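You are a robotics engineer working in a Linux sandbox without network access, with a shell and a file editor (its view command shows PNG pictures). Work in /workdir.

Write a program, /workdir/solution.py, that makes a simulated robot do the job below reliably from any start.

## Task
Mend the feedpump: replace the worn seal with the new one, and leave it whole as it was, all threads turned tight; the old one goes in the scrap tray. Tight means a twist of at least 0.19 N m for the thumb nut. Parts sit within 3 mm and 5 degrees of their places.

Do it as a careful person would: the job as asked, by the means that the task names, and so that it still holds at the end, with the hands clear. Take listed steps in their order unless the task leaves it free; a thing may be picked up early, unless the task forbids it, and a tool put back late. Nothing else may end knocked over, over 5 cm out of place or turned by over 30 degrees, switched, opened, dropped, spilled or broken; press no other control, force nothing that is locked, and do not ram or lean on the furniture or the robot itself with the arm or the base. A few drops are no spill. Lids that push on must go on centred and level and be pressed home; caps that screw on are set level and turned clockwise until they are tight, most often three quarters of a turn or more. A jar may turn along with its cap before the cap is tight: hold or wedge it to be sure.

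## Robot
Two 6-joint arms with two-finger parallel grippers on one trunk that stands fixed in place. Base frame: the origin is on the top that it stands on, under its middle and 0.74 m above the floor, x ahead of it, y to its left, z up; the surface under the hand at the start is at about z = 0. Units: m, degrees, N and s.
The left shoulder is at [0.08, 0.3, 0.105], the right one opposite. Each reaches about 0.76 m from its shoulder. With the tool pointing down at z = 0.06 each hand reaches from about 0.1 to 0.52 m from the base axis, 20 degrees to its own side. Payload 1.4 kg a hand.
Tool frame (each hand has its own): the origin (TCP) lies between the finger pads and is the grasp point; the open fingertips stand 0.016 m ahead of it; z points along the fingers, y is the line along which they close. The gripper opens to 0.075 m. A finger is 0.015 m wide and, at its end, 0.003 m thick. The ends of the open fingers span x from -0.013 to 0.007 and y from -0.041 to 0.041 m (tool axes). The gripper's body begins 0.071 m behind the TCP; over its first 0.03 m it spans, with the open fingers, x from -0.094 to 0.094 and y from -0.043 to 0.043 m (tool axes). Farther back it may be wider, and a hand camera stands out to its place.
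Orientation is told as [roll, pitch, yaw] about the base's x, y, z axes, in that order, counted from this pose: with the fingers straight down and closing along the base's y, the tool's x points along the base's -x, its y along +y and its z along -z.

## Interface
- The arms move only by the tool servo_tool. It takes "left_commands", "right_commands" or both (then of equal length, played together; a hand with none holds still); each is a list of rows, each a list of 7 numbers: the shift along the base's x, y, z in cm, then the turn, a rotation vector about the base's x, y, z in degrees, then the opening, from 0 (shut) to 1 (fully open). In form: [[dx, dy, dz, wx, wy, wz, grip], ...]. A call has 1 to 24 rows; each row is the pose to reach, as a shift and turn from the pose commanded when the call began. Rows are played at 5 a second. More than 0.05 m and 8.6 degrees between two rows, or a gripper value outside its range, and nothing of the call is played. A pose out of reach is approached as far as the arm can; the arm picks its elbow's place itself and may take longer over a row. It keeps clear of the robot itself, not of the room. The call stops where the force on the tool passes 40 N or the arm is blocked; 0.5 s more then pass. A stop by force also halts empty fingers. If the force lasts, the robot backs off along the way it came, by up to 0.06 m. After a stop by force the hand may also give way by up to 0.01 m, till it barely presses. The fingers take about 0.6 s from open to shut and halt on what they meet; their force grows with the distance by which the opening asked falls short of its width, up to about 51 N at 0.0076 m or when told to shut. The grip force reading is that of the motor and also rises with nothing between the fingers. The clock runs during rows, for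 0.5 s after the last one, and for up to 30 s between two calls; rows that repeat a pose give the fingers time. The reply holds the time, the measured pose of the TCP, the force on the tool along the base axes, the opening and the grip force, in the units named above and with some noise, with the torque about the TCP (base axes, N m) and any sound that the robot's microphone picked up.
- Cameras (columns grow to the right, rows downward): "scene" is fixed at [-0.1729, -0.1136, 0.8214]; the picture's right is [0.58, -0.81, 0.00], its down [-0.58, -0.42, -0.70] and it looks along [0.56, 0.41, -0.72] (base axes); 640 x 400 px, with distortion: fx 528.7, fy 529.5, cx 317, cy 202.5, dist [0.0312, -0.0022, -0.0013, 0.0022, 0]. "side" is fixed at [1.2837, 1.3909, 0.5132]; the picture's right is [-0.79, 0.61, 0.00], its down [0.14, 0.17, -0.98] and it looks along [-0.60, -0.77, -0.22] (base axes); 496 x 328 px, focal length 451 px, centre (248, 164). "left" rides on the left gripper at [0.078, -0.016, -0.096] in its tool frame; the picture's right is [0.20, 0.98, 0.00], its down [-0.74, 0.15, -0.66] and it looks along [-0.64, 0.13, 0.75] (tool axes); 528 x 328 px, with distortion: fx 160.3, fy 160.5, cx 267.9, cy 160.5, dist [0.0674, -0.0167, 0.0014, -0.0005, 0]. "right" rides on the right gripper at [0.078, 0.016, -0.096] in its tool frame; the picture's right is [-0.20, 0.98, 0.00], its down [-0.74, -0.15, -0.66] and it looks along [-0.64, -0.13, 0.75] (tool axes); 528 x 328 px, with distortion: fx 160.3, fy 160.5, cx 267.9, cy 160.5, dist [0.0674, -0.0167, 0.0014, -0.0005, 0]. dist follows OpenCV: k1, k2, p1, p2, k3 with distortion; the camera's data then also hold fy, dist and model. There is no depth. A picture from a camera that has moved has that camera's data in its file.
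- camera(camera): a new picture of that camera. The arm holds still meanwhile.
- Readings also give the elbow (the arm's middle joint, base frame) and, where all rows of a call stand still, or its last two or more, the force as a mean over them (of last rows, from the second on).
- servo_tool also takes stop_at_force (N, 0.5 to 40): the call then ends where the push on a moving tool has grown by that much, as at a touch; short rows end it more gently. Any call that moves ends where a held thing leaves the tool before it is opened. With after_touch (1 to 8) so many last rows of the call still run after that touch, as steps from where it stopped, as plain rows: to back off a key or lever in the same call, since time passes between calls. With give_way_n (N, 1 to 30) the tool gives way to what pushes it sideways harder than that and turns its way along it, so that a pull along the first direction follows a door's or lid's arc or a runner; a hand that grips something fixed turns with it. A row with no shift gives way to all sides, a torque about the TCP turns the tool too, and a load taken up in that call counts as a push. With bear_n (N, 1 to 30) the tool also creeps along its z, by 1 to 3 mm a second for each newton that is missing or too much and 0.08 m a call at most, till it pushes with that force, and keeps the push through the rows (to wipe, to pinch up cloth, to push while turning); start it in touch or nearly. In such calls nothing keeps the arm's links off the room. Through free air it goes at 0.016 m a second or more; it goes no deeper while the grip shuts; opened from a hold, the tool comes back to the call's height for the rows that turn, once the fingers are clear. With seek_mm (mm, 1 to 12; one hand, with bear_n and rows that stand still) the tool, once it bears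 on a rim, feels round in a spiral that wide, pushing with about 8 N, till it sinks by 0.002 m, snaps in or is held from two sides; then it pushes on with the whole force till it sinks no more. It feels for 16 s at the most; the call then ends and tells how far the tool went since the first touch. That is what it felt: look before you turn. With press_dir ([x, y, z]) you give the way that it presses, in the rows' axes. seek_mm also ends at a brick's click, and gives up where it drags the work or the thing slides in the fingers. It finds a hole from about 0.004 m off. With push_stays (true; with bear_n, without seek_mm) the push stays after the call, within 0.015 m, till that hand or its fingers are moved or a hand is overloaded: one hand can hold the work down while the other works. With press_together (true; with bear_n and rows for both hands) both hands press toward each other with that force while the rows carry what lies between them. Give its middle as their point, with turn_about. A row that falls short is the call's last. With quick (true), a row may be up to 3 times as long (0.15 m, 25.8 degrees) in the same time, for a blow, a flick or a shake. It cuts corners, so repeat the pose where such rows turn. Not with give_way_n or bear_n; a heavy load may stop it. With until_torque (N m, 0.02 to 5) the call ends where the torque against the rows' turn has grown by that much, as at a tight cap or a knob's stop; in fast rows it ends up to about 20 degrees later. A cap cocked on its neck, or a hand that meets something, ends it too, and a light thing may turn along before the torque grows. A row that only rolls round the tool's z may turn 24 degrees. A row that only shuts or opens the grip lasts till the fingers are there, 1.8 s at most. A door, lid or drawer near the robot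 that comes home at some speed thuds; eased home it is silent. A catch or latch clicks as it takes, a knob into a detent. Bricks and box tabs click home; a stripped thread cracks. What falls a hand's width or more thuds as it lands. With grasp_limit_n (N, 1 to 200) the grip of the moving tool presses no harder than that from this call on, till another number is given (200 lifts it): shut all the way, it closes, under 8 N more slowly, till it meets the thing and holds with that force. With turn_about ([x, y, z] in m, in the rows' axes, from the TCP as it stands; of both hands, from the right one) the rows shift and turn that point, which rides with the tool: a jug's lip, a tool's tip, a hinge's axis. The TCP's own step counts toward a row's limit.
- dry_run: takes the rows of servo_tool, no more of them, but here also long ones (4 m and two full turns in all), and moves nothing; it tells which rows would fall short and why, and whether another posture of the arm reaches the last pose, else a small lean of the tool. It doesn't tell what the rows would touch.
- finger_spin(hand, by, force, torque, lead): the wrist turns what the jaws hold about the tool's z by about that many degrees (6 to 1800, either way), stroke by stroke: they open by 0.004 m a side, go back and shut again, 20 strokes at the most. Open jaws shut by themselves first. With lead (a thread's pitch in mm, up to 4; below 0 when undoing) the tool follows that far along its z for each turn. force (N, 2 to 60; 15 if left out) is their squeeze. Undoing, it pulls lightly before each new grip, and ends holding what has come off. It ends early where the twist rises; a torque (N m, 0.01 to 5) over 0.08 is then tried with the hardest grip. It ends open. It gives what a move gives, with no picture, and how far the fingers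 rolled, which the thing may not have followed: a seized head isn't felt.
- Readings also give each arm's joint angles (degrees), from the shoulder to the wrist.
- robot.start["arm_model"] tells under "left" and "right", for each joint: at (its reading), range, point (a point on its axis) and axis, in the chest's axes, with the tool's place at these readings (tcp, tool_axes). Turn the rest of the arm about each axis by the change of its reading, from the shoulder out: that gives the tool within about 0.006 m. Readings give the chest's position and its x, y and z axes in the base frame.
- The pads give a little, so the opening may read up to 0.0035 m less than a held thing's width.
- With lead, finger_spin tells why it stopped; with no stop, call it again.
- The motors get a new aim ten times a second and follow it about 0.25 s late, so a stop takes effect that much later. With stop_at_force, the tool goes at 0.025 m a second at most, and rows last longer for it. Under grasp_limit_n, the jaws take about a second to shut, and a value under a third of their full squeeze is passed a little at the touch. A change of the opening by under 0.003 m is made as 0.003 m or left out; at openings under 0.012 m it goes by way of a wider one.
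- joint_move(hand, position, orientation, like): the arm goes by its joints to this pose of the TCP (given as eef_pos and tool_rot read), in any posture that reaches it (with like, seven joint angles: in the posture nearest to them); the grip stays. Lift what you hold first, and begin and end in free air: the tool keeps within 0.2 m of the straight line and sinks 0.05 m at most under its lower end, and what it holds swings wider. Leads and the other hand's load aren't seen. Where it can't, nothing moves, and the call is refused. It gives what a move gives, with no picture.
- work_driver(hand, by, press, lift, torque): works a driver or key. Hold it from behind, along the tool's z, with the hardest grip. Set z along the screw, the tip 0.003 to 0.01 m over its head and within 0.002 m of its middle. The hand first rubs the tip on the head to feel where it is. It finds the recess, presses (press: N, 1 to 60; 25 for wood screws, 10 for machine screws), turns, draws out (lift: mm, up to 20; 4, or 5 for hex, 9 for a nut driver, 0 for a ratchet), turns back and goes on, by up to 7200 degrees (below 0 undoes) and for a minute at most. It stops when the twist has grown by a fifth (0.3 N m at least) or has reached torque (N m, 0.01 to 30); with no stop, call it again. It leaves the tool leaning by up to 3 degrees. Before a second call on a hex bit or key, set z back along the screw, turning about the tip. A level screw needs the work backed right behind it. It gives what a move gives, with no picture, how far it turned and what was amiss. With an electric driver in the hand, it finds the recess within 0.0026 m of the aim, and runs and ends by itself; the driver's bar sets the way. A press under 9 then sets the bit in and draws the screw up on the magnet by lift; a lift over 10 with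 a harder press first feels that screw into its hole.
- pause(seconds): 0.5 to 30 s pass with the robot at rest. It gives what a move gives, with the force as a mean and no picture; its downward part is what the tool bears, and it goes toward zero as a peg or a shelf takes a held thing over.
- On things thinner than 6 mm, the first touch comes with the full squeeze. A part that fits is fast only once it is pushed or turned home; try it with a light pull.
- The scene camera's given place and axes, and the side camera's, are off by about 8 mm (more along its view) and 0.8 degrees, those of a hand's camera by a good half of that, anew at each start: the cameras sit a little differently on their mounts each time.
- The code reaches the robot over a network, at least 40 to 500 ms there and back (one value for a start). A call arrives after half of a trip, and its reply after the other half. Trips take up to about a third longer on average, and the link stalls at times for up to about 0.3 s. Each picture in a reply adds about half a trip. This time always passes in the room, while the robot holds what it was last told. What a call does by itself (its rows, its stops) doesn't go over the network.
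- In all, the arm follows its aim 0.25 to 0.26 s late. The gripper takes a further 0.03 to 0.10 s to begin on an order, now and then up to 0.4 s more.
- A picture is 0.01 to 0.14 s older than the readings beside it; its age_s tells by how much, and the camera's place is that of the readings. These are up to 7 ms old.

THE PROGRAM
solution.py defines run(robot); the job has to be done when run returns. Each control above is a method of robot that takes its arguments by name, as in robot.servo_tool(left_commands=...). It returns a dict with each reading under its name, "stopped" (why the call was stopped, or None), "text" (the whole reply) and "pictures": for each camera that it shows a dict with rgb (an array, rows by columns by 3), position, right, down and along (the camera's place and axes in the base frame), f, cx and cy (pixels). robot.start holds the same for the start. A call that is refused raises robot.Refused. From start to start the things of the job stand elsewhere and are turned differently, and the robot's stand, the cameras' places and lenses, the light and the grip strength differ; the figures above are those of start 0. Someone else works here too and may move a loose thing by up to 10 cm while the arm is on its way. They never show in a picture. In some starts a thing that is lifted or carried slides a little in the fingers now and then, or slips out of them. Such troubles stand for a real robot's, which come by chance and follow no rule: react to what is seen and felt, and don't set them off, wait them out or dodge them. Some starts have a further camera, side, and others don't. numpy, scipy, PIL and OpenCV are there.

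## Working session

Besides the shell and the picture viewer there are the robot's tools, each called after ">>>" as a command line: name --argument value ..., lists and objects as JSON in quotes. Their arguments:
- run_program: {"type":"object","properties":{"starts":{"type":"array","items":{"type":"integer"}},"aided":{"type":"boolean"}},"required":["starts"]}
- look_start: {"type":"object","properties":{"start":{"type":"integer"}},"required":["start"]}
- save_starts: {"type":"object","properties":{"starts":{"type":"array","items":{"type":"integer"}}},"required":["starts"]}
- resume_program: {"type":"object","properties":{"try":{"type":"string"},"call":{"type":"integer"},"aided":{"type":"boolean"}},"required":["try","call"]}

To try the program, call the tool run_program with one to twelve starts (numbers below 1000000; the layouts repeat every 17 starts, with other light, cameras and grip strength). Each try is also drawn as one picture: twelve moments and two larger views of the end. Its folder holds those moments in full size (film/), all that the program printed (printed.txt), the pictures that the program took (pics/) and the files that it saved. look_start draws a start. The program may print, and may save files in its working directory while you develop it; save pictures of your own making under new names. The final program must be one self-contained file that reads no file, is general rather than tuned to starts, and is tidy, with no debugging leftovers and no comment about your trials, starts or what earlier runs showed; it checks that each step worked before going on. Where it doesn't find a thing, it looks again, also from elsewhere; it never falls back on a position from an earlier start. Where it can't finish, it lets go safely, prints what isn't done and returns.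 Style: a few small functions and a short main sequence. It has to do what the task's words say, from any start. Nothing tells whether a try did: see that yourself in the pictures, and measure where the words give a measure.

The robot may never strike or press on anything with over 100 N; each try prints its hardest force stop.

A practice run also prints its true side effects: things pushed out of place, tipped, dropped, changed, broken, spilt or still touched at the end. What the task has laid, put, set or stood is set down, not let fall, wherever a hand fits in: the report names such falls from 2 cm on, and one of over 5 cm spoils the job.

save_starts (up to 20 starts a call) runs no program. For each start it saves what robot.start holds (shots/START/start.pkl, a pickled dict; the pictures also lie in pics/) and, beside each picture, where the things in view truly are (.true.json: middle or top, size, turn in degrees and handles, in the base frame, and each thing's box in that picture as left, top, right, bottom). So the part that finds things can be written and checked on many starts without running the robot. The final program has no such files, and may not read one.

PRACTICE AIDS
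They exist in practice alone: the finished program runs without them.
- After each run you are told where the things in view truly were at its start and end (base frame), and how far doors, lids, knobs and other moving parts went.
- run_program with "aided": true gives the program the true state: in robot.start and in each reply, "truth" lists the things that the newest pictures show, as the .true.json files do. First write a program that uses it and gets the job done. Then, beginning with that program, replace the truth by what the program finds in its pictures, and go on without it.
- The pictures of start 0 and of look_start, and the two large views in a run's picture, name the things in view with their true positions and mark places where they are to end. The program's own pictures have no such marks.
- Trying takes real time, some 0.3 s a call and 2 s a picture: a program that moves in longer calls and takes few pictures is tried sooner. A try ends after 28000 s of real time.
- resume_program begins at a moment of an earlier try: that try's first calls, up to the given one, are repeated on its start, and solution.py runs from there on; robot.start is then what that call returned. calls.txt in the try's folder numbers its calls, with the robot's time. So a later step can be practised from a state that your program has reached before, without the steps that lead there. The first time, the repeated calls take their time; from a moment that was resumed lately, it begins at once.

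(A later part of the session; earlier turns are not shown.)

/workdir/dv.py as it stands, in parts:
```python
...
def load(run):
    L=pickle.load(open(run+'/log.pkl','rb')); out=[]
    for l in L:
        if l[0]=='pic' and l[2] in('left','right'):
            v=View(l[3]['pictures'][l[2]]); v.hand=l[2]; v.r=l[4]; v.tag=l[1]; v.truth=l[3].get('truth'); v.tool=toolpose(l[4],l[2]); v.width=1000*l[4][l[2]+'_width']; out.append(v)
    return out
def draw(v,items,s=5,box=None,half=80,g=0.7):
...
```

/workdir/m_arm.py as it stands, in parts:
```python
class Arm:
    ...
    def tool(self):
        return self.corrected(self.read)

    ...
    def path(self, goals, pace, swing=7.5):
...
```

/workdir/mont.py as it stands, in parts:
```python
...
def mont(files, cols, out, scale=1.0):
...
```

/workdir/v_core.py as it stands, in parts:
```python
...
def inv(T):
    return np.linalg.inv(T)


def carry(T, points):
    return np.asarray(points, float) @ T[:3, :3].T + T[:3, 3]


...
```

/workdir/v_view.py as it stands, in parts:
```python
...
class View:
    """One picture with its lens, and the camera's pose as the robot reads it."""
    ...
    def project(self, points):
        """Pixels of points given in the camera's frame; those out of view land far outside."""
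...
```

```bash
cd /workdir && cat v_core.py v_view.py v_grip.py v_pump.py
```

```text
import cv2
import numpy as np
from scipy.optimize import least_squares
from scipy.spatial import ConvexHull
from scipy.spatial.transform import Rotation

# ---------------------------------------------------------------- geometry (mm and degrees)

X, Y, Z = np.eye(3)


def pose(shift=(0, 0, 0), turn=(0, 0, 0)):
    """A 4 x 4 pose from a shift and a rotation vector."""
    T = np.eye(4)
    T[:3, :3] = cv2.Rodrigues(np.radians(np.asarray(turn, float)))[0]
    T[:3, 3] = shift
    return T


def inv(T):
    return np.linalg.inv(T)


def carry(T, points):
    return np.asarray(points, float) @ T[:3, :3].T + T[:3, 3]


def turn_of(T):
    return Rotation.from_matrix(T[:3, :3]).as_rotvec(degrees=True)


def unit(v):
    return v / np.maximum(np.linalg.norm(v, axis=-1, keepdims=True), 1e-9)


def freedom(mm=0, deg=0, pivot=(0, 0, 0)):
    """The ways in which a pose is uncertain: one twist (shift, turn) per column."""
    shifts, turns = np.eye(3) * mm, np.eye(3) * deg
    twists = np.block([[shifts, 0 * shifts], [np.cross(pivot, np.radians(turns)), turns]]).T
    return twists[:, twists.any(axis=0)]


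# ---------------------------------------------------------------- shapes

def segment(a, b, pitch=2.0):
    """Points along a straight edge, each with the edge's direction."""
    a, b = np.asarray(a, float), np.asarray(b, float)
    n = max(1, round(np.linalg.norm(b - a) / pitch))
    return np.c_[a + np.outer((np.arange(n) + 0.5) / n, b - a), np.tile(unit(b - a), (n, 1))]


class Solid:
    """A convex body that hides what lies behind it."""

    def __init__(self, corners, colour=None):
        self.corners, self.colour = np.asarray(corners, float), colour
        self.planes = np.unique(ConvexHull(self.corners).equations.round(6), axis=0)

    def edges(self, eye):
        return np.empty((0, 6))

    def placed(self, T):
        """A copy of the solid at pose T."""
        return Placed(self, T)

    def surface(self, rng, n=600):
        middle = self.corners.mean(axis=0)
        rays = rng.standard_normal((n, 3)) * np.ptp(self.corners, axis=0)
        depth = -(self.planes[:, :3] @ middle + self.planes[:, 3])
        return middle + rays / (rays @ self.planes[:, :3].T / depth).max(axis=1)[:, None]

    def hides(self, points, eye, skin=0.3):
        normals, offsets = self.planes[:, :3].T, self.planes[:, 3] + skin
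        start, end = points @ normals + offsets, eye @ normals + offsets
        crossing = start / np.where(start == end, 1e-9, start - end)
        enter = np.where(start > 0, np.where(end > 0, 2, crossing), 0).max(axis=1)
        leave = np.where((start <= 0) & (end > 0), crossing, 1).min(axis=1)
        return enter < leave


class Box(Solid):
    """An upright box with half sizes a and b, from height z0 to z1."""

    def __init__(self, a, b, z0, z1, colour=None):
        super().__init__([(x, y, z) for x in (-a, a) for y in (-b, b) for z in (z0, z1)], colour)
        c = self.corners
        self.lines = np.vstack([segment(c[i], c[i + k]) for i in range(8) for k in (1, 2, 4) if not i & k])

    def edges(self, eye):
        return self.lines


class Round(Solid):
    """A cylinder from z0 to z1 along the z axis of the pose `at`."""

    def __init__(self, radius, z0, z1, at=np.eye(4), colour=None):
        self.radius, self.ends, self.at = radius, (z0, z1), at
        a = np.linspace(0, 2 * np.pi, int(np.clip(5 * radius, 16, 56)), endpoint=False)
        spokes = np.c_[np.cos(a), np.sin(a), 0 * a]
        rims = np.vstack([carry(at, radius * spokes + z * Z) for z in self.ends])
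        self.rims = np.c_[rims, np.tile(np.cross(Z, spokes) @ at[:3, :3].T, (2, 1))]
        super().__init__(rims, colour)

    def edges(self, eye):
        x, y, _ = carry(inv(self.at), eye)
        graze = np.arccos(min(1, self.radius / max(np.hypot(x, y), 1e-9)))
        sides = [segment(*carry(self.at, [(self.radius * np.cos(a), self.radius * np.sin(a), z) for z in self.ends]), 1.5)
                 for a in np.arctan2(y, x) + np.array([graze, -graze])]
        return np.vstack([self.rims] + sides)


class Placed(Solid):
    def __init__(self, solid, T):
        super().__init__(carry(T, solid.corners), solid.colour)
        self.solid, self.at = solid, T

    def edges(self, eye):
        edges = self.solid.edges(carry(inv(self.at), eye))
        return np.c_[carry(self.at, edges[:, :3]), edges[:, 3:] @ self.at[:3, :3].T]


# ---------------------------------------------------------------- pictures

class View:
    """One picture with its lens, and the camera's pose as the robot reads it."""

    def __init__(self, picture):
        self.rgb = np.asarray(picture["rgb"], np.float32)
        self.size = np.array(self.rgb.shape[1::-1])
        self.f = np.array([picture["f"], picture.get("fy", picture["f"])])
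        self.centre = np.array([picture["cx"], picture["cy"]])
        self.dist = np.array(picture.get("dist", np.zeros(5)), float)
        self.read = pose(1000 * np.array(picture["position"]))
        self.read[:3, :3] = Rotation.from_matrix(np.array([picture[k] for k in ("right", "down", "along")]).T).as_matrix()
        self.free = np.ones(self.rgb.shape[:2], np.uint8)
        self.cache = {}

    def project(self, points):
        """Pixels of points given in the camera's frame; those out of view land far outside."""
        x, y = (points[..., i] / np.maximum(points[..., 2], 1e-3) for i in (0, 1))
        k1, k2, p1, p2, k3 = self.dist
        r2 = np.minimum(x * x + y * y, 3.5)
        gain = 1 + r2 * (k1 + r2 * (k2 + r2 * k3))
        u, v = x * gain + 2 * p1 * x * y + p2 * (r2 + 2 * x * x), y * gain + 2 * p2 * x * y + p1 * (r2 + 2 * y * y)
        return np.clip(np.stack([u, v], -1) * self.f + self.centre, -9999, 9999)

    def rays(self, pixels):
        K = np.array([[self.f[0], 0, self.centre[0]], [0, self.f[1], self.centre[1]], [0, 0, 1]])
        flat = cv2.undistortPoints(np.asarray(pixels, float).reshape(-1, 1, 2), K, self.dist)[:, 0]
        return np.c_[flat, np.ones(len(flat))]

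    def shows(self, pixels, border=3):
        inside = ((pixels > border) & (pixels < self.size - 1 - border)).all(axis=-1)
        return inside & (self.look_up(self.free, pixels) > 0)

    def look_up(self, image, pixels, *layer):
        u, v = (np.clip(pixels[..., i] + 0.5, 0, self.size[i] - 1).astype(int) for i in (0, 1))
        return image[(*layer, v, u)]

    def maps(self, blur):
        """The edge maps and colour maps of the picture, blurred."""
        if blur not in self.cache:
            if 0 not in self.cache:
                self.cache[0] = edge_maps(self.rgb), colour_maps(self.rgb)
            lines, colours = self.cache[0]
            if blur:
                self.cache[blur] = (np.array([cv2.GaussianBlur(m, (0, 0), blur) for m in lines]),
                                    {name: cv2.GaussianBlur(m, (0, 0), blur) for name, m in colours.items()})
        return self.cache[blur]

    def edge_strength(self, pixels, normals, offsets):
        """Contrast across each edge point, at these offsets along its normal."""
        along = normals[:, ::-1] * (1, -1)
        spots = pixels[:, None] + normals[:, None] * offsets[:, None]
        step = 0
        for side in (-1, 1):
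            for t in (-1, 0, 1):
                taps = (spots + (0.6 * side * normals + t * along)[:, None]).astype(np.float32)
                step = step + side * cv2.remap(self.rgb, taps, None, cv2.INTER_CUBIC, borderMode=cv2.BORDER_REPLICATE) / 3
        return np.linalg.norm(step, axis=-1) / np.sqrt(3)


def unhidden(view, points, solids, T, screens):
    """Those points on solids at pose T (camera frame) that neither they nor the screens hide."""
    points = points[view.shows(view.project(carry(T, points[:, :3])))]
    for others, at in [(solids, T), *screens]:
        for solid in others:
            points = points[~solid.hides(carry(inv(at) @ T, points[:, :3]), inv(at)[:3, 3])]
    return points


def visible_edges(view, solids, T, screens=()):
    return unhidden(view, np.vstack([solid.edges(inv(T)[:3, 3]) for solid in solids]), solids, T, screens)


def linearise(view, edges, T, ways):
    """Pixels and normals of edge points, and how the pixels move with each of the ways."""
    points = edges[:, :3]
    pixels = view.project(carry(T, points))
    along = unit(view.project(carry(T, points + 0.01 * edges[:, 3:])) - pixels)
    moves = ways[:3].T[:, None] + np.cross(np.radians(ways[3:].T)[:, None], points)
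    flow = (view.project(carry(T, points + 0.01 * moves)) - pixels) / 0.01
    return pixels, along[:, ::-1] * (1, -1), flow.transpose(1, 2, 0)


def match_edges(view, pixels, normals, reach):
    """For each edge point, the offset to the likeliest edge in the picture and how clear that edge is."""
    offsets = np.arange(-2.5 * reach - 0.5, 2.5 * reach + 0.6, 0.5)
    s = view.edge_strength(pixels, normals, offsets)
    left, middle, right = s[:, :-2], s[:, 1:-1], s[:, 2:]
    clear = np.where((middle >= left) & (middle > right), middle ** 2 / (middle ** 2 + 36), 0)
    rows = np.arange(len(s))
    best = np.argmax(clear * np.sqrt(middle) * np.exp(-0.5 * (offsets[1:-1] / reach) ** 2), axis=1)
    a, b, c = (m[rows, best] for m in (left, middle, right))
    return offsets[1:-1][best] + np.clip(0.25 * (a - c) / np.minimum(a - 2 * b + c, -1e-6), -0.25, 0.25), clear[rows, best]


def fit(view, solids, T, ways, screens=(), reaches=(2, 1.5, 1, 0.7, 0.7)):
    """Refines the pose T of solids along the given ways. Also gives the share of their edges that it found."""
    amount, start = np.zeros(ways.shape[1]), T
    for reach in reaches:
        edges = visible_edges(view, solids, T, screens)
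        if len(edges) < 8:
            return start, 0.0
        pixels, normals, flow = linearise(view, edges, T, ways)
        offset, clear = match_edges(view, pixels, normals, reach)
        J, step = np.einsum("ni,nik->nk", normals, flow), 0 * amount
        for _ in range(5):
            weight = 2 * clear / (1 + ((offset - J @ step) / (0.6 * reach)) ** 2) ** 2
            step = np.linalg.solve(J.T * weight @ J + np.eye(len(step)), J.T @ (weight * offset) - amount)
        amount += step
        T = T @ pose(*(ways @ step).reshape(2, 3))
    return T, float(np.mean(clear * (np.abs(offset - J @ step) < 0.7)))


def colour_maps(rgb):
    """How much each pixel looks like each of the colours of the job, from 0 to 1."""
    logs = np.log(cv2.GaussianBlur(rgb, (0, 0), 0.7) + 12)
    warm, lush = logs[..., 0] - logs[..., 2], logs[..., 1] - logs[..., 0]
    warm, lush = warm - np.median(warm), lush - np.median(lush)

    def above(value, low, high):
        return np.clip((value - low) / (high - low), 0, 1)
    return {"green": above(lush, 0.12, 0.35) * above(warm + lush, -0.08, 0.02),
            "red": above(-lush, 0.45, 0.8),
            "tan": above(warm, 0.12, 0.28) * above(-warm, -0.75, -0.6) * above(lush, -0.35, -0.25),
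            "yellow": above(warm + lush, 0.3, 0.55) * above(lush, -0.42, -0.32),
            "blue": above(-warm - lush, 0.3, 0.6)}


def edge_maps(rgb):
    """Edge clarity for eight directions of the normal."""
    smooth = cv2.GaussianBlur(rgb, (0, 0), 0.7)
    gx, gy = (cv2.Sobel(smooth, -1, dx, 1 - dx) / 8 for dx in (1, 0))
    maps = np.array([np.linalg.norm(gx * np.cos(a) + gy * np.sin(a), axis=-1) for a in np.arange(8) * np.pi / 8])
    return ((maps - 0.8 * maps.mean(axis=0)) / (maps.max(axis=0) + 8)).astype(np.float32)


def visible_paint(view, solids, T, screens, rng):
    """Points on the visible faces of the coloured solids, by colour."""
    paint = {solid.colour: unhidden(view, solid.surface(rng), solids, T, screens)[:80] for solid in solids if solid.colour}
    return {colour: points for colour, points in paint.items() if len(points) > 3}


def search(view, solids, T, ways, screens=(), blurs=(3, 1.5, 0.8), tries=2500):
    """Finds the pose of solids near T, from coarse to fine, by their edges and colours. Also gives its score."""
    rng, n = np.random.default_rng(0), ways.shape[1]
    amount, spread, score = np.zeros(n), np.eye(n), 0.0
    for blur in blurs:
        edges = visible_edges(view, solids, T, screens)
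        if len(edges) < 8:
            return T, 0.0
        edges = edges[rng.permutation(len(edges))[:200]]
        lines, colours = view.maps(blur)
        pixels, normals, flow = linearise(view, edges, T, ways)
        bins = np.round(np.arctan2(normals[:, 1], normals[:, 0]) * 8 / np.pi).astype(int) % 8
        paint = [(colours[colour], linearise(view, np.c_[points, points], T, ways))
                 for colour, points in visible_paint(view, solids, T, screens, rng).items()]
        step = np.zeros(n)
        for _ in range(3):
            steps = np.vstack([step, step + rng.standard_normal((tries, n)) @ spread.T])
            scores = view.look_up(lines, pixels + np.einsum("nik,mk->mni", flow, steps), bins).mean(axis=1) * (1 + blur)
            for image, (spots, _, moves) in paint:
                scores += 0.5 * view.look_up(image, spots + np.einsum("nik,mk->mni", moves, steps)).mean(axis=1) / len(paint)
            scores -= 0.004 * ((amount + steps) ** 2).sum(axis=1)
            step, score = steps[np.argmax(scores)], scores.max()
            spread = np.linalg.cholesky(np.cov(steps[np.argsort(-scores)[:tries // 40]].T).reshape(n, n) + 1e-4 * np.eye(n))
        amount += step
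        T = T @ pose(*(ways @ step).reshape(2, 3))
        spread = 1.5 * spread + 0.1 * np.eye(n)
    return T, float(score)


FINGER_OUTLINE = np.array([[5.5, 23.2, -49.9], [5.4, 7.4, -11.7], [5.2, 4.7, 4.2], [5.2, 2.3, 17], [3.2, 0.2, 16],
                           [-5.9, 0.2, 16], [-16.8, 0, 3.5], [-48.3, 2, -32]])
FINGER_PARTS = ([[5.3, 0, 16.5], [5.3, 2.5, 16.5], [-6, 0, 16.5], [-6, 2.5, 16.5], [5.4, 0, -12], [5.4, 7.6, -12], [-31, 0, -12], [-31, 7.6, -12]],
                [[5.4, 0, -12], [5.4, 7.6, -12], [-31, 0, -12], [-31, 7.6, -12], [7, 0, -70], [7, 32, -70], [-65, 0, -55], [-65, 26, -55]])


def gripper(width):
    """The gripper's solids in the tool's frame, at this opening."""
    fingers = [Solid((np.array(part) + Y * width / 2) * (1, side, 1)) for part in FINGER_PARTS for side in (1, -1)]
    return fingers + [Solid([(x, y, z) for x in (-90, 12) for y in (-65, 65) for z in (-140, -60)])]


class FingerOutline(Solid):
    def __init__(self, width):
        self.colour = None
        self.lines = np.vstack([segment(a, b, 3) for side in (1, -1) for line in [(FINGER_OUTLINE + Y * width / 2) * (1, side, 1)]
                                for a, b in zip(line, line[1:])])

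    def edges(self, eye):
        return self.lines

    def hides(self, points, eye):
        return np.zeros(len(points), bool)


# The pump's frame: x along the studs' line, y toward the motor, z up from the bench.
STUDS = (28, -28)
BODY = [Box(84.3, 54.3, 0, 8.2), Box(47.3, 32.8, 8.2, 40, "green"), Box(43.9, 26, 40, 46), Box(38.8, 19.9, 46, 62.4, "tan"),
        Round(16.9, 33, 92.8, pose((0, 0, 28), (-90, 0, 0)))]
HEAD = [Box(38.8, 19.8, 0, 40), Solid([(x, y, z) for x in (-6, 6) for y in (-31, 31) for z in (24, 36)])]
BAR = [Box(38.8, 12.9, 0, 8.7)]
NUT = [Round(13.1, 3.8, 12.9)]
```

```bash
cd /workdir && cat m_kin.py m_arm.py m_cal.py
```

```text
# ---------------------------------------------------------------- the arm

DOWN = np.diag([-1.0, 1.0, -1.0, 1.0])
JOINTS = [0, 1, 3, 4, 5, 6]
FULL_OPENING = 75
SHAKE = np.array([0.8, 1.3, -1.3, 1.0, 1.0, 0.9])


class Chain:
    """The kinematics of one arm, in the base frame."""

    def __init__(self, start, hand):
        model, chest = start["arm_model"][hand], np.array(start["chest position"])
        self.at, self.range = np.array(model["at"])[JOINTS], np.array(model["range"])[JOINTS]
        self.points, self.axes = 1000 * (np.array(model["point"])[JOINTS] + chest), unit(np.array(model["axis"])[JOINTS])
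        self.tool = pose(1000 * (model["tcp"] + chest))
        self.tool[:3, :3] = Rotation.from_matrix(np.array(model["tool_axes"]).T).as_matrix()
        self.shoulder = self.points[0] * (1, 1, 0)

    def forward(self, angles):
        """The tool's pose, and its shift and turn for a degree of each joint."""
        T, points, axes = np.eye(4), [], []
        for point, axis, angle in zip(self.points, self.axes, angles - self.at):
            points.append(carry(T, point))
            axes.append(T[:3, :3] @ axis)
            T = T @ pose(point, axis * angle) @ pose(-point)
        T = T @ self.tool
        return T, np.c_[np.cross(np.radians(axes), T[:3, 3] - points), axes].T

    def solve(self, goal):
        """The joint angles for a tool pose, or None."""
        angles = np.array([0, 20, 80, 80, 90, 0.0])
        for _ in range(40):
            T, J = self.forward(angles)
            miss = difference(goal, T)
            if np.abs(miss).max() < 0.002:
                return angles
            step = np.linalg.solve(J.T @ J + 1e-4 * np.eye(6), J.T @ miss)
            angles += step * min(1, 30 / np.abs(step).max())
        return None


def difference(A, B):
    """The shift and turn, in base axes, that take pose B to pose A."""
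    return np.r_[A[:3, 3] - B[:3, 3], turn_of(A @ inv(B))]


def moved(T, shift=(0, 0, 0), turn=(0, 0, 0)):
    """Pose T shifted, and turned about its own origin, in base axes."""
    return pose(T[:3, 3] + shift, turn) @ pose(-T[:3, 3]) @ T


def tool_pose(reply, hand):
    turn = Rotation.from_euler("xyz", reply[hand + "_tool_rot"], degrees=True).as_rotvec(degrees=True)
    return pose(1000 * np.array(reply[hand + "_eef_pos"]), turn) @ DOWN


class Arm:
    """One arm. It works in true poses: the readings corrected by what its camera has seen of the pump."""

    def __init__(self, robot, hand):
        self.robot, self.hand, self.chain = robot, hand, Chain(robot.start, hand)
        self.mount = self.given_mount = inv(tool_pose(robot.start, hand)) @ View(robot.start["pictures"][hand]).read
        self.offsets, self.bias, self.opening = np.zeros(6), np.zeros(6), FULL_OPENING
        self.note(robot.start)
        self.aim = self.read

    def note(self, reply):
        self.reply, self.read = reply, tool_pose(reply, self.hand)
        self.width = 1000 * reply[self.hand + "_width"]
        self.force = np.array(reply[self.hand + "_contact_force"])

    def corrected(self, read):
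        angles = self.chain.solve(read)
        if angles is not None:
            read = self.chain.forward(angles + self.offsets)[0] @ inv(self.chain.forward(angles)[0]) @ read
        return moved(read, self.bias[:3], self.bias[3:])

    def reading_for(self, true):
        read = true
        for _ in range(3):
            read = moved(read, *difference(true, self.corrected(read)).reshape(2, 3))
        return read

    @property
    def tool(self):
        return self.corrected(self.read)

    def margin(self, true):
        """How many degrees the joints have left at this pose."""
        angles = self.chain.solve(true)
        if angles is None:
            return -90
        angles = angles - self.offsets
        return min((angles - self.chain.range[:, 0]).min(), (self.chain.range[:, 1] - angles).min())

    def leaned(self, true):
        """The pose, leaned away from the shoulder as far as the wrist needs."""
        axis = np.cross(unit((true[:3, 3] - self.chain.shoulder) * (1, 1, 0)), Z)
        leans = (moved(true, turn=axis * angle) for angle in range(0, 50, 2))
        return next((T for T in leans if self.margin(T) > 2), true)

    def play(self, reads, openings=None, **options):
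        """Runs through these poses, given as readings."""
        openings = openings or [self.opening] * len(reads)
        self.opening = openings[-1]
        for first in range(0, len(reads), 24):
            part = reads[first:first + 24]
            rows = [[*(difference(T, self.aim) * (0.1, 0.1, 0.1, 1, 1, 1)), w / FULL_OPENING] for T, w in zip(part, openings[first:])]
            self.note(self.robot.servo_tool(**{self.hand + "_commands": [[float(v) for v in row] for row in rows]}, **options))
            self.aim = self.read if self.reply["stopped"] else part[-1]
            if self.reply["stopped"]:
                break

    def path(self, goals, pace, swing=7.5):
        reads = [self.aim]
        for goal in goals:
            start = reads[-1]
            step = difference(self.reading_for(goal), start)
            n = int(max(np.linalg.norm(step[:3]) / pace, np.linalg.norm(step[3:]) / swing)) + 1
            reads += [moved(start, *(step * k / n).reshape(2, 3)) for k in range(1, n + 1)]
        return reads[1:]

    def move(self, *goals, pace=25, **options):
        self.play(self.path(goals, pace), **options)

    def settle(self, goal, within=0.5, pace=20):
        """Goes to the goal and works the joints' friction off with a small fading shake."""
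        for _ in range(3):
            reads = self.path([goal], pace)
            shake = self.chain.forward(self.chain.solve(reads[-1]))[1] @ SHAKE
            self.play(reads + [moved(reads[-1], *(shake * (1 - k / 10) * (-1) ** k).reshape(2, 3)) for k in range(11)])
            self.aim = self.read
            if np.linalg.norm(difference(goal, self.tool) * (1, 1, 1, 1.5, 1.5, 1)) < within + 0.3:
                return True
        return False

    def grip(self, opening, **options):
        self.opening = opening
        self.play([self.aim] * 2, **options)

    def look(self):
        view = View(self.robot.camera(camera=self.hand)["pictures"][self.hand])
        self.read = view.read @ inv(self.given_mount)
        view.eye = self.tool @ self.mount
        view.screens = [(gripper(self.width), inv(self.mount))]
        return view


class Survey:
    """Where the pump stands and how the arm's joints are off, from all sightings of the pump."""

    def __init__(self, arm, pump):
        self.arm, self.guess, self.pump, self.sightings = arm, pump, pump, []
        self.values = np.zeros(9)

    def add(self, seen):
        """seen: the pump's pose in the camera's frame."""
        chain, read = self.arm.chain, self.arm.read
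        angles = chain.solve(read)
        self.sightings.append((angles, inv(chain.forward(angles)[0]) @ read, inv(self.arm.mount @ seen)))

        def misses(values):
            pump = moved(self.guess, (*values[6:8], 0), Z * values[8])
            return np.concatenate([difference(pump @ tool, chain.forward(q + values[:6])[0] @ rest) / (0.8, 0.8, 0.8, 0.2, 0.2, 0.2)
                                   for q, rest, tool in self.sightings[:8] + self.sightings[8:][-12:]] + [values / (1, 2.5, 2.5, 2.5, 2, 2, 20, 20, 5)])
        self.values = least_squares(misses, self.values, loss="soft_l1", max_nfev=8).x
        self.pump = moved(self.guess, (*self.values[6:8], 0), Z * self.values[8])
        self.arm.offsets, self.arm.bias = self.values[:6], np.zeros(6)
        self.arm.bias = difference(self.pump @ self.sightings[-1][2], self.arm.tool)
```

```bash
cd /workdir && cat x_dev.py x_ops.py exp.py dv.py mont.py
```

```text
import pickle, os
np.set_printoptions(precision=2, suppress=True, linewidth=200)
LOG=[]; TXT=open('log.txt','w')
def log(*a): print(*a,file=TXT,flush=True)
class Rec:
    def __init__(s,robot): s.robot=robot; s.start=robot.start; s.Refused=robot.Refused; s.n=0; s.truth={}; s.tag=''; s.ctx=None
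    def __getattr__(s,name):
        def call(**k):
            r=getattr(s.robot,name)(**k); s.n+=1
            LOG.append((name,s.tag,k,r,s.ctx() if s.ctx else None))
            if 'truth' in r and name=='camera': s.truth=r['truth']
            extra=[l for l in r['text'].split('\n') if not l.startswith(('t:','left_','right_','chest','taken')) and 'joints allow' not in l]
            if extra or r['stopped']: log('   #',s.n,name,r['stopped'],extra)
            return r
        return call
def show(arm,tag,frame=np.eye(4)):
    T=inv(frame)@arm.tool; h=arm.hand; r=arm.reply
    log(arm.robot.n,tag,'t',r['t'],T[:3,3],Rotation.from_matrix((T@DOWN)[:3,:3]).as_euler('xyz',degrees=True),'F',r[h+'_contact_force'],'T',r[h+'_torque'],'w',round(arm.width,1),r[h+'_finger_force'])
def truth(robot,*names):
    log('   truth',[(t['name'],t['centre'],t['yaw'],t['tilt']) for t in robot.truth if 'centre' in t and (t['name'] in names or not names and t['name'] not in('leaflet','scrap tray','wash block'))])
def dump(): pickle.dump(LOG,open('log2.pkl','wb'))
def save_state(arm,sv,**k): pickle.dump((dict(arm.__dict__,robot=None,chain=arm.chain.__dict__),dict(sv.__dict__,arm=None),k),open('state%d.pkl'%arm.robot.n,'wb'))
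def load_state(robot,f):
    a,s,k=pickle.load(open(f,'rb')); arm=Arm.__new__(Arm); arm.__dict__=a; ch=Chain.__new__(Chain); ch.__dict__=a['chain']; arm.chain=ch; arm.robot=robot
    sv=Survey.__new__(Survey); sv.__dict__=s; sv.arm=arm; robot.n=int(f.split('state')[-1][:-4]); return arm,sv,k
def hand_at(P,x,y,z,yaw): return P@pose((x,y,z),(0,0,yaw))@DOWN
def place(solids,T): return [s.placed(T) for s in solids]
def sight(arm,sv,solids,wide=False,screens=()):
    v=arm.look(); T=inv(v.eye)@sv.pump; sc=v.screens+list(screens); eye=inv(T)[:3,3]
    if wide: T,s=search(v,solids,T,freedom(8,3,eye),sc); W=freedom(4,1.5,eye)
    else:
        W=freedom(1.5,0.4,(inv(sv.pump)@arm.tool)[:3,3]); T,s=search(v,solids,T,W,sc,blurs=(1.5,0.8),tries=800)
    T,q=fit(v,solids,T,W,sc); before=inv(sv.pump)@arm.tool
    if q>0.35: sv.add(T)
    log(arm.robot.n,'  sight q=%.2f'%q,'change',difference(inv(sv.pump)@arm.tool,before),'bias',arm.bias)
    return v
def calibrate_mount(arm):
    v=arm.look(); W=freedom(4,0.3,arm.given_mount[:3,3]); F=[FingerOutline(arm.width)]
    T,s=search(v,F,inv(arm.given_mount),W); T,q=fit(v,F,T,W); arm.mount=inv(T); log('mount',arm.mount[:3,3],q)
WHOLE=BODY+place(HEAD,pose(Z*62.2))+place(BAR,pose(Z*102.1))+place(NUT,pose((28,0,111)))+place(NUT,pose((-28,0,111)))


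def grip_pose(x,z,yaw,lean=0): return pose((x,0,z),(0,0,yaw))@DOWN@pose(turn=-lean*Y)@pose(-16*Z)
def stroke(arm,sv,x,z,A,lead):
    R=[arm.reading_for(hand_at(sv.pump,x,0,z+lead*(a-A[0])/360,a)) for a in A]
    arm.play([R[0]]*2+R[1:]+R[-1:]*2+R[-2::-1],[38]+[22]*(len(A)+1)+[38]*len(A),quick=True)
def unscrew(arm,sv,x,solids):
    A=np.linspace(10,220,10); arm.opening=38
    arm.move(arm.leaned(hand_at(sv.pump,x,0,152,115)))
    arm.settle(hand_at(sv.pump,x,0,131,115)); sight(arm,sv,solids)
    arm.move(hand_at(sv.pump,x,0,131,60),hand_at(sv.pump,x,0,131,10)); z=131
    for k in range(11):
        stroke(arm,sv,x,z,A,1); z+=210/360
        if k in(0,10): show(arm,'back',sv.pump)
    for k in range(4):
        R=[arm.reading_for(hand_at(sv.pump,x,0,z,a)) for a in A[:6]]
        arm.play([R[0]]*2+R[1:]+R[-1:],[38]+[22]*7,quick=True); z0=arm.tool[2,3]
        arm.move(arm.leaned(hand_at(sv.pump,x,0,z+10,A[5])),pace=4); show(arm,'pull',sv.pump)
        if arm.tool[2,3]-z0>3.5: break
        arm.play([R[-1]]*2+R[-2::-1],[22]+[38]*6,quick=True)
    arm.settle(arm.leaned(hand_at(sv.pump,x,0,z+16,A[5]))); show(arm,'off',sv.pump)
def set_down(arm,sv,T,name):
    arm.move(arm.leaned(moved(T,Z*(arm.tool[2,3]-T[2,3]))),moved(T,Z*25)); arm.settle(moved(T,Z*10),within=2); arm.look()
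    arm.move(moved(T,-Z*6),pace=3); show(arm,'down',sv.pump); log('   expected z',T[2,3]); rest=arm.tool
    arm.move(moved(rest,-Z*1)); arm.grip(arm.width+14); show(arm,'open',sv.pump); arm.move(moved(T,Z*30),pace=10); arm.look(); truth(arm.robot,name)
    arm.move(arm.leaned(moved(T,Z*(165-T[2,3]))))
    return rest
def lift_off(arm,sv,at,G,width,rise,solids,name):
    T=sv.pump@at@G; arm.opening=width+14
    arm.move(arm.leaned(moved(T,Z*(165-T[2,3])))); arm.settle(arm.leaned(moved(T,Z*25))); sight(arm,sv,solids)
    arm.settle(T,pace=8); sight(arm,sv,solids); show(arm,'pre',sv.pump); arm.grip(0); show(arm,'shut',sv.pump); arm.look(); truth(arm.robot,name)
    for h in np.linspace(0,rise,5)[1:]:
        arm.move(moved(T,Z*h),pace=4); show(arm,'lift %d'%h,sv.pump)
    arm.settle(moved(T,Z*rise)); arm.look(); truth(arm.robot,name)
def run(robot):
    robot=Rec(robot)
    try: main(robot)
    finally: dump()
def main(robot):
    arm,sv,_=load_state(robot,'/workdir/runs/007_start1/state22.pkl')
    robot.ctx=lambda:(arm.tool,sv.pump,arm.mount,arm.width)
    S=BODY+place(HEAD,pose(Z*62.2))+place(BAR,pose(Z*102.1)); rests={}
    arm.move(hand_at(sv.pump,28,0,152,115))
    for x,spot in ((28,(-135,-20)),(-28,(-135,35))):
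        unscrew(arm,sv,x,S); sight(arm,sv,S); truth(robot,'thumb nut')
        arm.move(arm.leaned(moved(arm.tool,Z*12)))
        rests[x]=set_down(arm,sv,hand_at(sv.pump,*spot,20,90),'thumb nut')
    save_state(arm,sv,rests=rests)
    G=grip_pose(4,3.5,180,15)
    lift_off(arm,sv,pose(Z*102.1),G,26,36,S,'clamp bar')
    rests['bar']=set_down(arm,sv,sv.pump@pose((-75,-110,0))@G,'clamp bar')
    S=BODY+place(HEAD,pose(Z*62.2))
    for a in [(0,0,160,90),(0,-40,150,115),(0,0,150,150)]:
        arm.move(arm.leaned(hand_at(sv.pump,*a))); sight(arm,sv,S)
    save_state(arm,sv,rests=rests)
    G=grip_pose(21,19,180,20)
    lift_off(arm,sv,pose(Z*62.2),G,40,78,S,'pump head')
    rests['head']=set_down(arm,sv,sv.pump@pose((35,-120,0))@G,'pump head')
    arm.opening=75
    for a in [(0,0,150,90),(0,-30,145,115),(0,0,145,150),(-20,0,145,180),(20,0,145,180),(0,35,145,90)]:
        arm.move(arm.leaned(hand_at(sv.pump,*a))); sight(arm,sv,BODY); truth(robot)
    log(robot.truth)
    save_state(arm,sv,rests=rests)
for _f in ('v_core','v_view','v_grip','m_kin'): exec(open('/workdir/'+_f+'.py').read())
import pickle,glob,json
from mont import mont
np.set_printoptions(precision=2, suppress=True, linewidth=200)
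def toolpose(r,h):
    T=pose(1000*np.array(r[h+'_eef_pos'])); T[:3,:3]=Rotation.from_euler('xyz',r[h+'_tool_rot'],degrees=True).as_matrix()@np.diag([-1.,1,-1]); return T
def load(run):
    L=pickle.load(open(run+'/log.pkl','rb')); out=[]
    for l in L:
        if l[0]=='pic' and l[2] in('left','right'):
            v=View(l[3]['pictures'][l[2]]); v.hand=l[2]; v.r=l[4]; v.tag=l[1]; v.truth=l[3].get('truth'); v.tool=toolpose(l[4],l[2]); v.width=1000*l[4][l[2]+'_width']; out.append(v)
    return out
def draw(v,items,s=5,box=None,half=80,g=0.7):
    pts=[v.project(carry(T,e[:,:3])) for e,T in items]
    if box is None:
        c=np.vstack(pts); c=(c.min(0)+c.max(0))/2
    else: c=np.array(box)
    o=np.clip((c-half).astype(int),0,v.size-2*half)
    a=v.rgb[o[1]:o[1]+2*half,o[0]:o[0]+2*half,::-1]; a=(255*(a/255.)**g).astype(np.uint8)
    a=cv2.resize(a,None,fx=s,fy=s,interpolation=cv2.INTER_CUBIC)
    for p,col in zip(pts,[(0,0,255),(0,255,0),(255,0,0),(0,255,255),(255,0,255)]*3):
        for q in (p-o+.5)*s-.5: cv2.circle(a,(int(q[0]*16),int(q[1]*16)),14,col,-1,cv2.LINE_AA,4)
    return a
def mount(V):
    out=[]
    for v in V:
        if v.width>60:
            M=inv(v.tool)@v.read; W=freedom(4,0.3,M[:3,3]); F=[FingerOutline(v.width)]
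            T,s=search(v,F,inv(M),W); T,q=fit(v,F,T,W); out.append(inv(T))
    a=np.array(out); M=pose(np.median(a[:,:3,3],axis=0)); M[:3,:3]=Rotation.from_matrix(a[:,:3,:3]).mean().as_matrix()
    return M,a
def pumppose(truth):
    t=[t for t in truth if t['name']=='wash block'][0]
    return pose((t['centre'][0]*1000,t['centre'][1]*1000,0),(0,0,t['yaw']))
import sys, cv2, numpy as np
def mont(files, cols, out, scale=1.0):
    ims=[cv2.imread(f) if isinstance(f,str) else f for f in files]
    h=max(i.shape[0] for i in ims); w=max(i.shape[1] for i in ims)
    rows=(len(ims)+cols-1)//cols
    M=np.zeros((rows*h,cols*w,3),np.uint8)
    for k,i in enumerate(ims):
        M[k//cols*h:k//cols*h+i.shape[0],k%cols*w:k%cols*w+i.shape[1]]=i
    if scale!=1: M=cv2.resize(M,None,fx=scale,fy=scale,interpolation=cv2.INTER_CUBIC if scale>1 else cv2.INTER_AREA)
    cv2.imwrite(out,M)
if __name__=='__main__':
    mont(sys.argv[4:],int(sys.argv[2]),sys.argv[1],float(sys.argv[3]))
def plot(series,w=800,h=170,title=''):
    im=np.full((h,w,3),255,np.uint8); lo=min(np.min(s) for s in series); hi=max(np.max(s) for s in series)+1e-9
    for s,c in zip(series,[(200,0,0),(0,0,220),(0,150,0),(150,0,150)]):
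        p=np.c_[np.linspace(40,w-5,len(s)),h-8-(np.array(s)-lo)/(hi-lo)*(h-16)].astype(np.int32)
        cv2.polylines(im,[p],False,c,1,cv2.LINE_AA)
        for q in p: cv2.circle(im,tuple(map(int,q)),1,c,-1)
    cv2.putText(im,'%.1f %s'%(hi,title),(0,14),0,.45,(0,0,0)); cv2.putText(im,'%.1f'%lo,(0,h-4),0,.45,(0,0,0)); im[-1]=0
    return im
```

```bash
cd /workdir && ls runs/010_start1 runs/010_start1/pics && tail -40 runs/010_start1/log.txt | cut -c1-1500
```

```text
runs/010_start1:
calls.txt
film
film.png
log.txt
log2.pkl
pics
printed.txt
solution.py
state119.pkl
state160.pkl
state84.pkl

runs/010_start1/pics:
031_left.json
031_left.png
036_left.json
036_left.png
064_left.json
064_left.png
069_left.json
069_left.png
075_left.json
075_left.png
082_left.json
082_left.png
105_left.json
105_left.png
109_left.json
109_left.png
115_left.json
115_left.png
122_left.json
122_left.png
126_left.json
126_left.png
128_left.json
128_left.png
137_left.json
137_left.png
142_left.json
142_left.png
147_left.json
147_left.png
151_left.json
151_left.png
153_left.json
153_left.png
155_left.json
155_left.png
160_left.json
160_left.png
165_left.json
165_left.png
167_left.json
167_left.png
176_left.json
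176_left.png
180_left.json
180_left.png
186_left.json
186_left.png
189_left.json
189_left.png
191_left.json
191_left.png
193_left.json
193_left.png
195_left.json
195_left.png
197_left.json
197_left.png
200_left.json
200_left.png
   truth [('clamp bar', [0.322, 0.201, 0.107], -134.0, 0)]
96 lift 9 t 267.3 [  7.98   0.17 128.25] [  -0.    -14.99 -179.36] F [-1.8, 1.0, -2.2] T [0.0, -0.04, -0.01] w 24.8 56.1
97 lift 18 t 268.5 [  8.58   0.4  138.06] [   0.    -15.09 -179.46] F [-1.9, 1.0, -1.8] T [0.0, -0.04, -0.04] w 24.8 56.4
98 lift 27 t 269.8 [  7.54   1.4  146.58] [  -0.2   -15.1  -179.26] F [-3.2, 0.9, -3.4] T [-0.03, -0.04, -0.02] w 24.8 56.3
99 lift 36 t 271.1 [  7.49   1.28 155.38] [  -0.3   -15.1  -179.26] F [-1.8, 0.1, -2.3] T [-0.04, -0.05, 0.0] w 24.8 56.1
   truth [('clamp bar', [0.322, 0.201, 0.143], -134.0, 0)]
108 down t 291.3 [ -67.96 -109.39   18.55] [ -0.15 -15.45 179.94] F [-0.7, 0.6, 5.0] T [0.0, 0.07, 0.02] w 24.8 55.7
   expected z 18.95481322062509
110 open t 293.3 [ -68.23 -109.4    18.76] [  -0.25  -15.55 -179.96] F [0.0, -0.5, 0.9] T [-0.03, 0.02, 0.01] w 38.8 0.0
   truth [('clamp bar', [0.298, 0.334, 0.005], -135.0, 0)]
115   sight q=0.73 change [-2.41 -0.63  0.19  0.09 -0.04  0.35] bias [ 1.01  1.39 -0.03  0.13  0.02  0.25]
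117   sight q=0.74 change [ 1.58  0.69  0.68  0.   -0.37 -0.37] bias [ 0.34 -0.21  0.6  -0.12  0.26 -0.11]
119   sight q=0.70 change [ 0.49 -0.21 -0.44  0.05  0.19 -0.08] bias [-0.14 -0.36  0.14 -0.03  0.08 -0.19]
124   sight q=0.73 change [ 0.14 -0.25 -0.26 -0.22  0.23  0.26] bias [-0.34 -0.2  -0.12  0.23  0.03  0.06]
128   sight q=0.68 change [ 0.18  0.4   0.24 -0.05  0.07 -0.03] bias [-0.14 -0.5   0.06  0.28 -0.    0.01]
128 pre t 325.4 [26.72 -0.02 96.22] [   0.33  -20.03 -179.82] F [0.0, 0.6, -1.1] T [-0.02, -0.01, 0.0] w 53.9 0.1
129 shut t 327.0 [26.45  0.13 96.43] [   0.24  -20.06 -179.95] F [2.1, -1.5, 0.5] T [0.11, 0.07, -0.05] w 39.9 56.6
   truth [('pump head', [0.322, 0.202, 0.082], -135.0, 0)]
131 lift 19 t 328.9 [ 26.84  -0.58 107.51] [   0.52  -19.84 -179.86] F [-1.6, 0.3, -6.7] T [-0.1, -0.02, 0.05] w 39.9 55.8
132 lift 39 t 330.5 [ 26.67  -0.5  127.91] [   0.62  -19.84 -179.86] F [-3.2, 1.7, -7.4] T [-0.08, -0.01, 0.03] w 39.9 56.0
133 lift 58 t 332.1 [ 27.2   -0.4  148.31] [   0.52  -19.84 -179.86] F [-2.0, 1.2, -6.3] T [-0.06, 0.0, -0.01] w 39.9 55.7
134 lift 78 t 333.8 [ 27.53  -3.22 166.87] [  1.22 -19.51 179.93] F [-1.6, 1.2, -6.5] T [-0.08, 0.01, -0.01] w 39.9 56.6
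   truth [('pump head', [0.32, 0.202, 0.16], -135.0, 0)]
143 down t 354.0 [  60.69 -119.29   33.69] [  -0.52  -20.23 -179.64] F [-0.9, -1.3, 2.4] T [-0.03, 0.25, 0.06] w 39.9 56.6
   expected z 34.035081932574535
145 open t 356.0 [  60.05 -117.4    35.42] [  -1.41  -20.47 -179.32] F [0.1, -0.9, -1.0] T [-0.07, 0.06, -0.03] w 53.9 0.0
   truth [('pump head', [0.214, 0.262, 0.02], -135.0, 0)]
150   sight q=0.71 change [-1.53 -0.65  0.29  0.02 -0.28  0.27] bias [0.46 0.98 0.32 0.06 0.17 0.27]
   truth [('support ring', [0.322, 0.202, 0.066], -135.0, 0), ('new seal', [0.398, 0.379, 0.005], -47.0, 0), ('seal collar', [0.322, 0.202, 0.085], -135.0, 0), ('pump head', [0.214, 0.262, 0.02], -135.0, 0), ('clamp bar', [0.298, 0.334, 0.005], -135.0, 0), ('thumb nut', [0.444, 0.272, 0.007], 85.0, 0), ('thumb nut', [0.404, 0.311, 0.007], 84.0, 0), ('worn seal', [0.322, 0.202, 0.075], -135.0, 0)]
152   sight q=0.71 change [ 0.86  0.41  0.3  -0.02 -0.3  -0.39] bias [ 0.11  0.08  0.59 -0.13  0.38 -0.11]
   truth [('support ring', [0.322, 0.202, 0.066], -135.0, 0), ('new seal', [0.398, 0.379, 0.005], -47.0, 0), ('seal collar', [0.322, 0.202, 0.085], -135.0, 0), ('pump head', [0.214, 0.262, 0.02], -135.0, 0), ('clamp bar', [0.298, 0.334, 0.005], -135.0, 0), ('thumb nut', [0.444, 0.272, 0.007], 85.0, 0), ('thumb nut', [0.404, 0.311, 0.007], 84.0, 0), ('worn seal', [0.322, 0.202, 0.075], -135.0, 0)]
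154   sight q=0.71 change [ 0.85  0.59 -0.45  0.21  0.17 -0.17] bias [-0.08 -0.88  0.1  -0.13  0.09 -0.27]
   truth [('support ring', [0.322, 0.202, 0.066], -135.0, 0), ('new seal', [0.398, 0.379, 0.005], -47.0, 0), ('seal collar', [0.322, 0.202, 0.085], -135.0, 0), ('pump head', [0.214, 0.262, 0.02], -135.0, 0), ('clamp bar', [0.298, 0.334, 0.005], -135.0, 0), ('thumb nut', [0.444, 0.272, 0.007], 85.0, 0), ('thumb nut', [0.404, 0.311, 0.007], 84.0, 0), ('worn seal', [0.322, 0.202, 0.075], -135.0, 0)]
156   sight q=0.78 change [-0.32  0.64  0.04 -0.16  0.35  0.05] bias [ 0.52 -0.89  0.1   0.2  -0.05 -0.2 ]
   truth [('support ring', [0.322, 0.202, 0.066], -135.0, 0), ('new seal', [0.398, 0.379, 0.005], -47.0, 0), ('seal collar', [0.322, 0.202, 0.085], -135.0, 0), ('pump head', [0.214, 0.262, 0.02], -135.0, 0), ('clamp bar', [0.298, 0.334, 0.005], -135.0, 0), ('thumb nut', [0.444, 0.272, 0.007], 85.0, 0), ('thumb nut', [0.404, 0.311, 0.007], 84.0, 0), ('worn seal', [0.322, 0.202, 0.075], -135.0, 0)]
158   sight q=0.77 change [-1.74 -1.13 -0.   -0.15 -0.06  0.38] bias [0.91 1.05 0.1  0.24 0.08 0.16]
   truth [('support ring', [0.322, 0.202, 0.066], -135.0, 0), ('new seal', [0.398, 0.379, 0.005], -47.0, 0), ('seal collar', [0.322, 0.202, 0.085], -135.0, 0), ('pump head', [0.214, 0.262, 0.02], -135.0, 0), ('clamp bar', [0.298, 0.334, 0.005], -135.0, 0), ('thumb nut', [0.444, 0.272, 0.007], 85.0, 0), ('thumb nut', [0.404, 0.311, 0.007], 84.0, 0), ('worn seal', [0.322, 0.202, 0.075], -135.0, 0)]
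160   sight q=0.73 change [ 0.17 -0.77 -0.44  0.39 -0.14  0.1 ] bias [ 0.16  1.35 -0.3  -0.12 -0.08  0.25]
   truth [('support ring', [0.322, 0.202, 0.066], -135.0, 0), ('new seal', [0.398, 0.379, 0.005], -47.0, 0), ('seal collar', [0.322, 0.202, 0.085], -135.0, 0), ('pump head', [0.214, 0.262, 0.02], -135.0, 0), ('clamp bar', [0.298, 0.334, 0.005], -135.0, 0), ('thumb nut', [0.444, 0.272, 0.007], 85.0, 0), ('thumb nut', [0.404, 0.311, 0.007], 84.0, 0), ('worn seal', [0.322, 0.202, 0.075], -135.0, 0)]
[{'name': 'wash block', 'centre': [0.322, 0.202, 0.054], 'size': [0.078, 0.04, 0.016], 'yaw': -135.0, 'tilt': 0, 'foot_top_z': [0.046, 0.062]}, {'name': 'support ring', 'centre': [0.322, 0.202, 0.066], 'size': [0.023, 0.023, 0.008], 'yaw': -135.0, 'tilt': 0, 'foot_top_z': [0.062, 0.07]}, {'name': 'new seal', 'centre': [0.398, 0.379, 0.005], 'size': [0.021, 0.021, 0.01], 'yaw': -47.0, 'tilt': 0, 'foot_top_z': [0.0, 0.01]}, {'name': 'seal collar', 'centre': [0.322, 0.202, 0.085], 'size': [0.022, 0.022, 0.009], 'yaw': -135.0, 'tilt': 0, 'foot_top_z': [0.08, 0.089]}, {'name': 'pump head', 'centre': [0.214, 0.262, 0.02], 'size': [0.078, 0.062, 0.04], 'yaw': -135.0, 'tilt': 0, 'foot_top_z': [0.0, 0.04]}, {'name': 'clamp bar', 'centre': [0.298, 0.334, 0.005], 'size': [0.078, 0.026, 0.009], 'yaw': -135.0, 'tilt': 0, 'foot_top_z': [0.0, 0.009]}, {'name': 'thumb nut', 'centre': [0.444, 0.272, 0.007], 'size': [0.026, 0.026, 0.013], 'yaw': 85.0, 'tilt': 0, 'foot_top_z': [0.0, 0.013]}, {'name': 'thumb nut', 'centre': [0.404, 0.311, 0.007], 'size': [0.026, 0.026, 0.013], 'yaw': 84.0, 'tilt': 0, 'foot_top_z': [0.0, 0.013]}, {'name': 'worn seal', 'centre': [0.322, 0.202, 0.075], 'size': [0.021, 0.021, 0.01], 'yaw': -135.0, 'tilt': 0, 'foot_top_z': [0.07, 0.08]}, {'name': 'pmp scrap', 'top':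 [0.18, 0.06, 0.004], 'size': [0.104, 0.104], 'yaw': -135.0}, {'name': 'scrap tray', 'centre': [0.18, 0.06, 0.013], 'size': [0.11, 0.11, 0.025], 'yaw': -135.0, 'tilt': 0, 'foot_top_z': [0.0, 0.025]}, {'nam
```

```bash
cd /workdir && cat > tmp/v1.py <<'E'
import sys; sys.path.insert(0,'/workdir')
exec(open('/workdir/dv.py').read()); exec(open('/workdir/v_pump.py').read())
L=pickle.load(open('runs/010_start1/log2.pkl','rb'))
ims=[]
for i,(name,tag,k,r,ctx) in enumerate(L):
    if name=='camera' and i>=len(L)-12:
        v=View(r['pictures']['left']); tool,P,mnt,w=ctx
        T=inv(tool@mnt)@P
        c=v.project(carry(T,[0,0,85]))
        ims.append(draw(v,[(np.zeros((1,6)),T)],s=5,box=c,half=60))
        print(i,r['pictures']['left'].keys())
mont(ims,3,'tmp/a.png')
E
python3 tmp/v1.py
```

```text
127 dict_keys(['position', 'right', 'down', 'along', 'f', 'cx', 'cy', 'fy', 'dist', 'model', 'age_s', 'rgb'])
129 dict_keys(['position', 'right', 'down', 'along', 'f', 'cx', 'cy', 'fy', 'dist', 'model', 'age_s', 'rgb'])
131 dict_keys(['position', 'right', 'down', 'along', 'f', 'cx', 'cy', 'fy', 'dist', 'model', 'age_s', 'rgb'])
133 dict_keys(['position', 'right', 'down', 'along', 'f', 'cx', 'cy', 'fy', 'dist', 'model', 'age_s', 'rgb'])
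135 dict_keys(['position', 'right', 'down', 'along', 'f', 'cx', 'cy', 'fy', 'dist', 'model', 'age_s', 'rgb'])
137 dict_keys(['position', 'right', 'down', 'along', 'f', 'cx', 'cy', 'fy', 'dist', 'model', 'age_s', 'rgb'])
```

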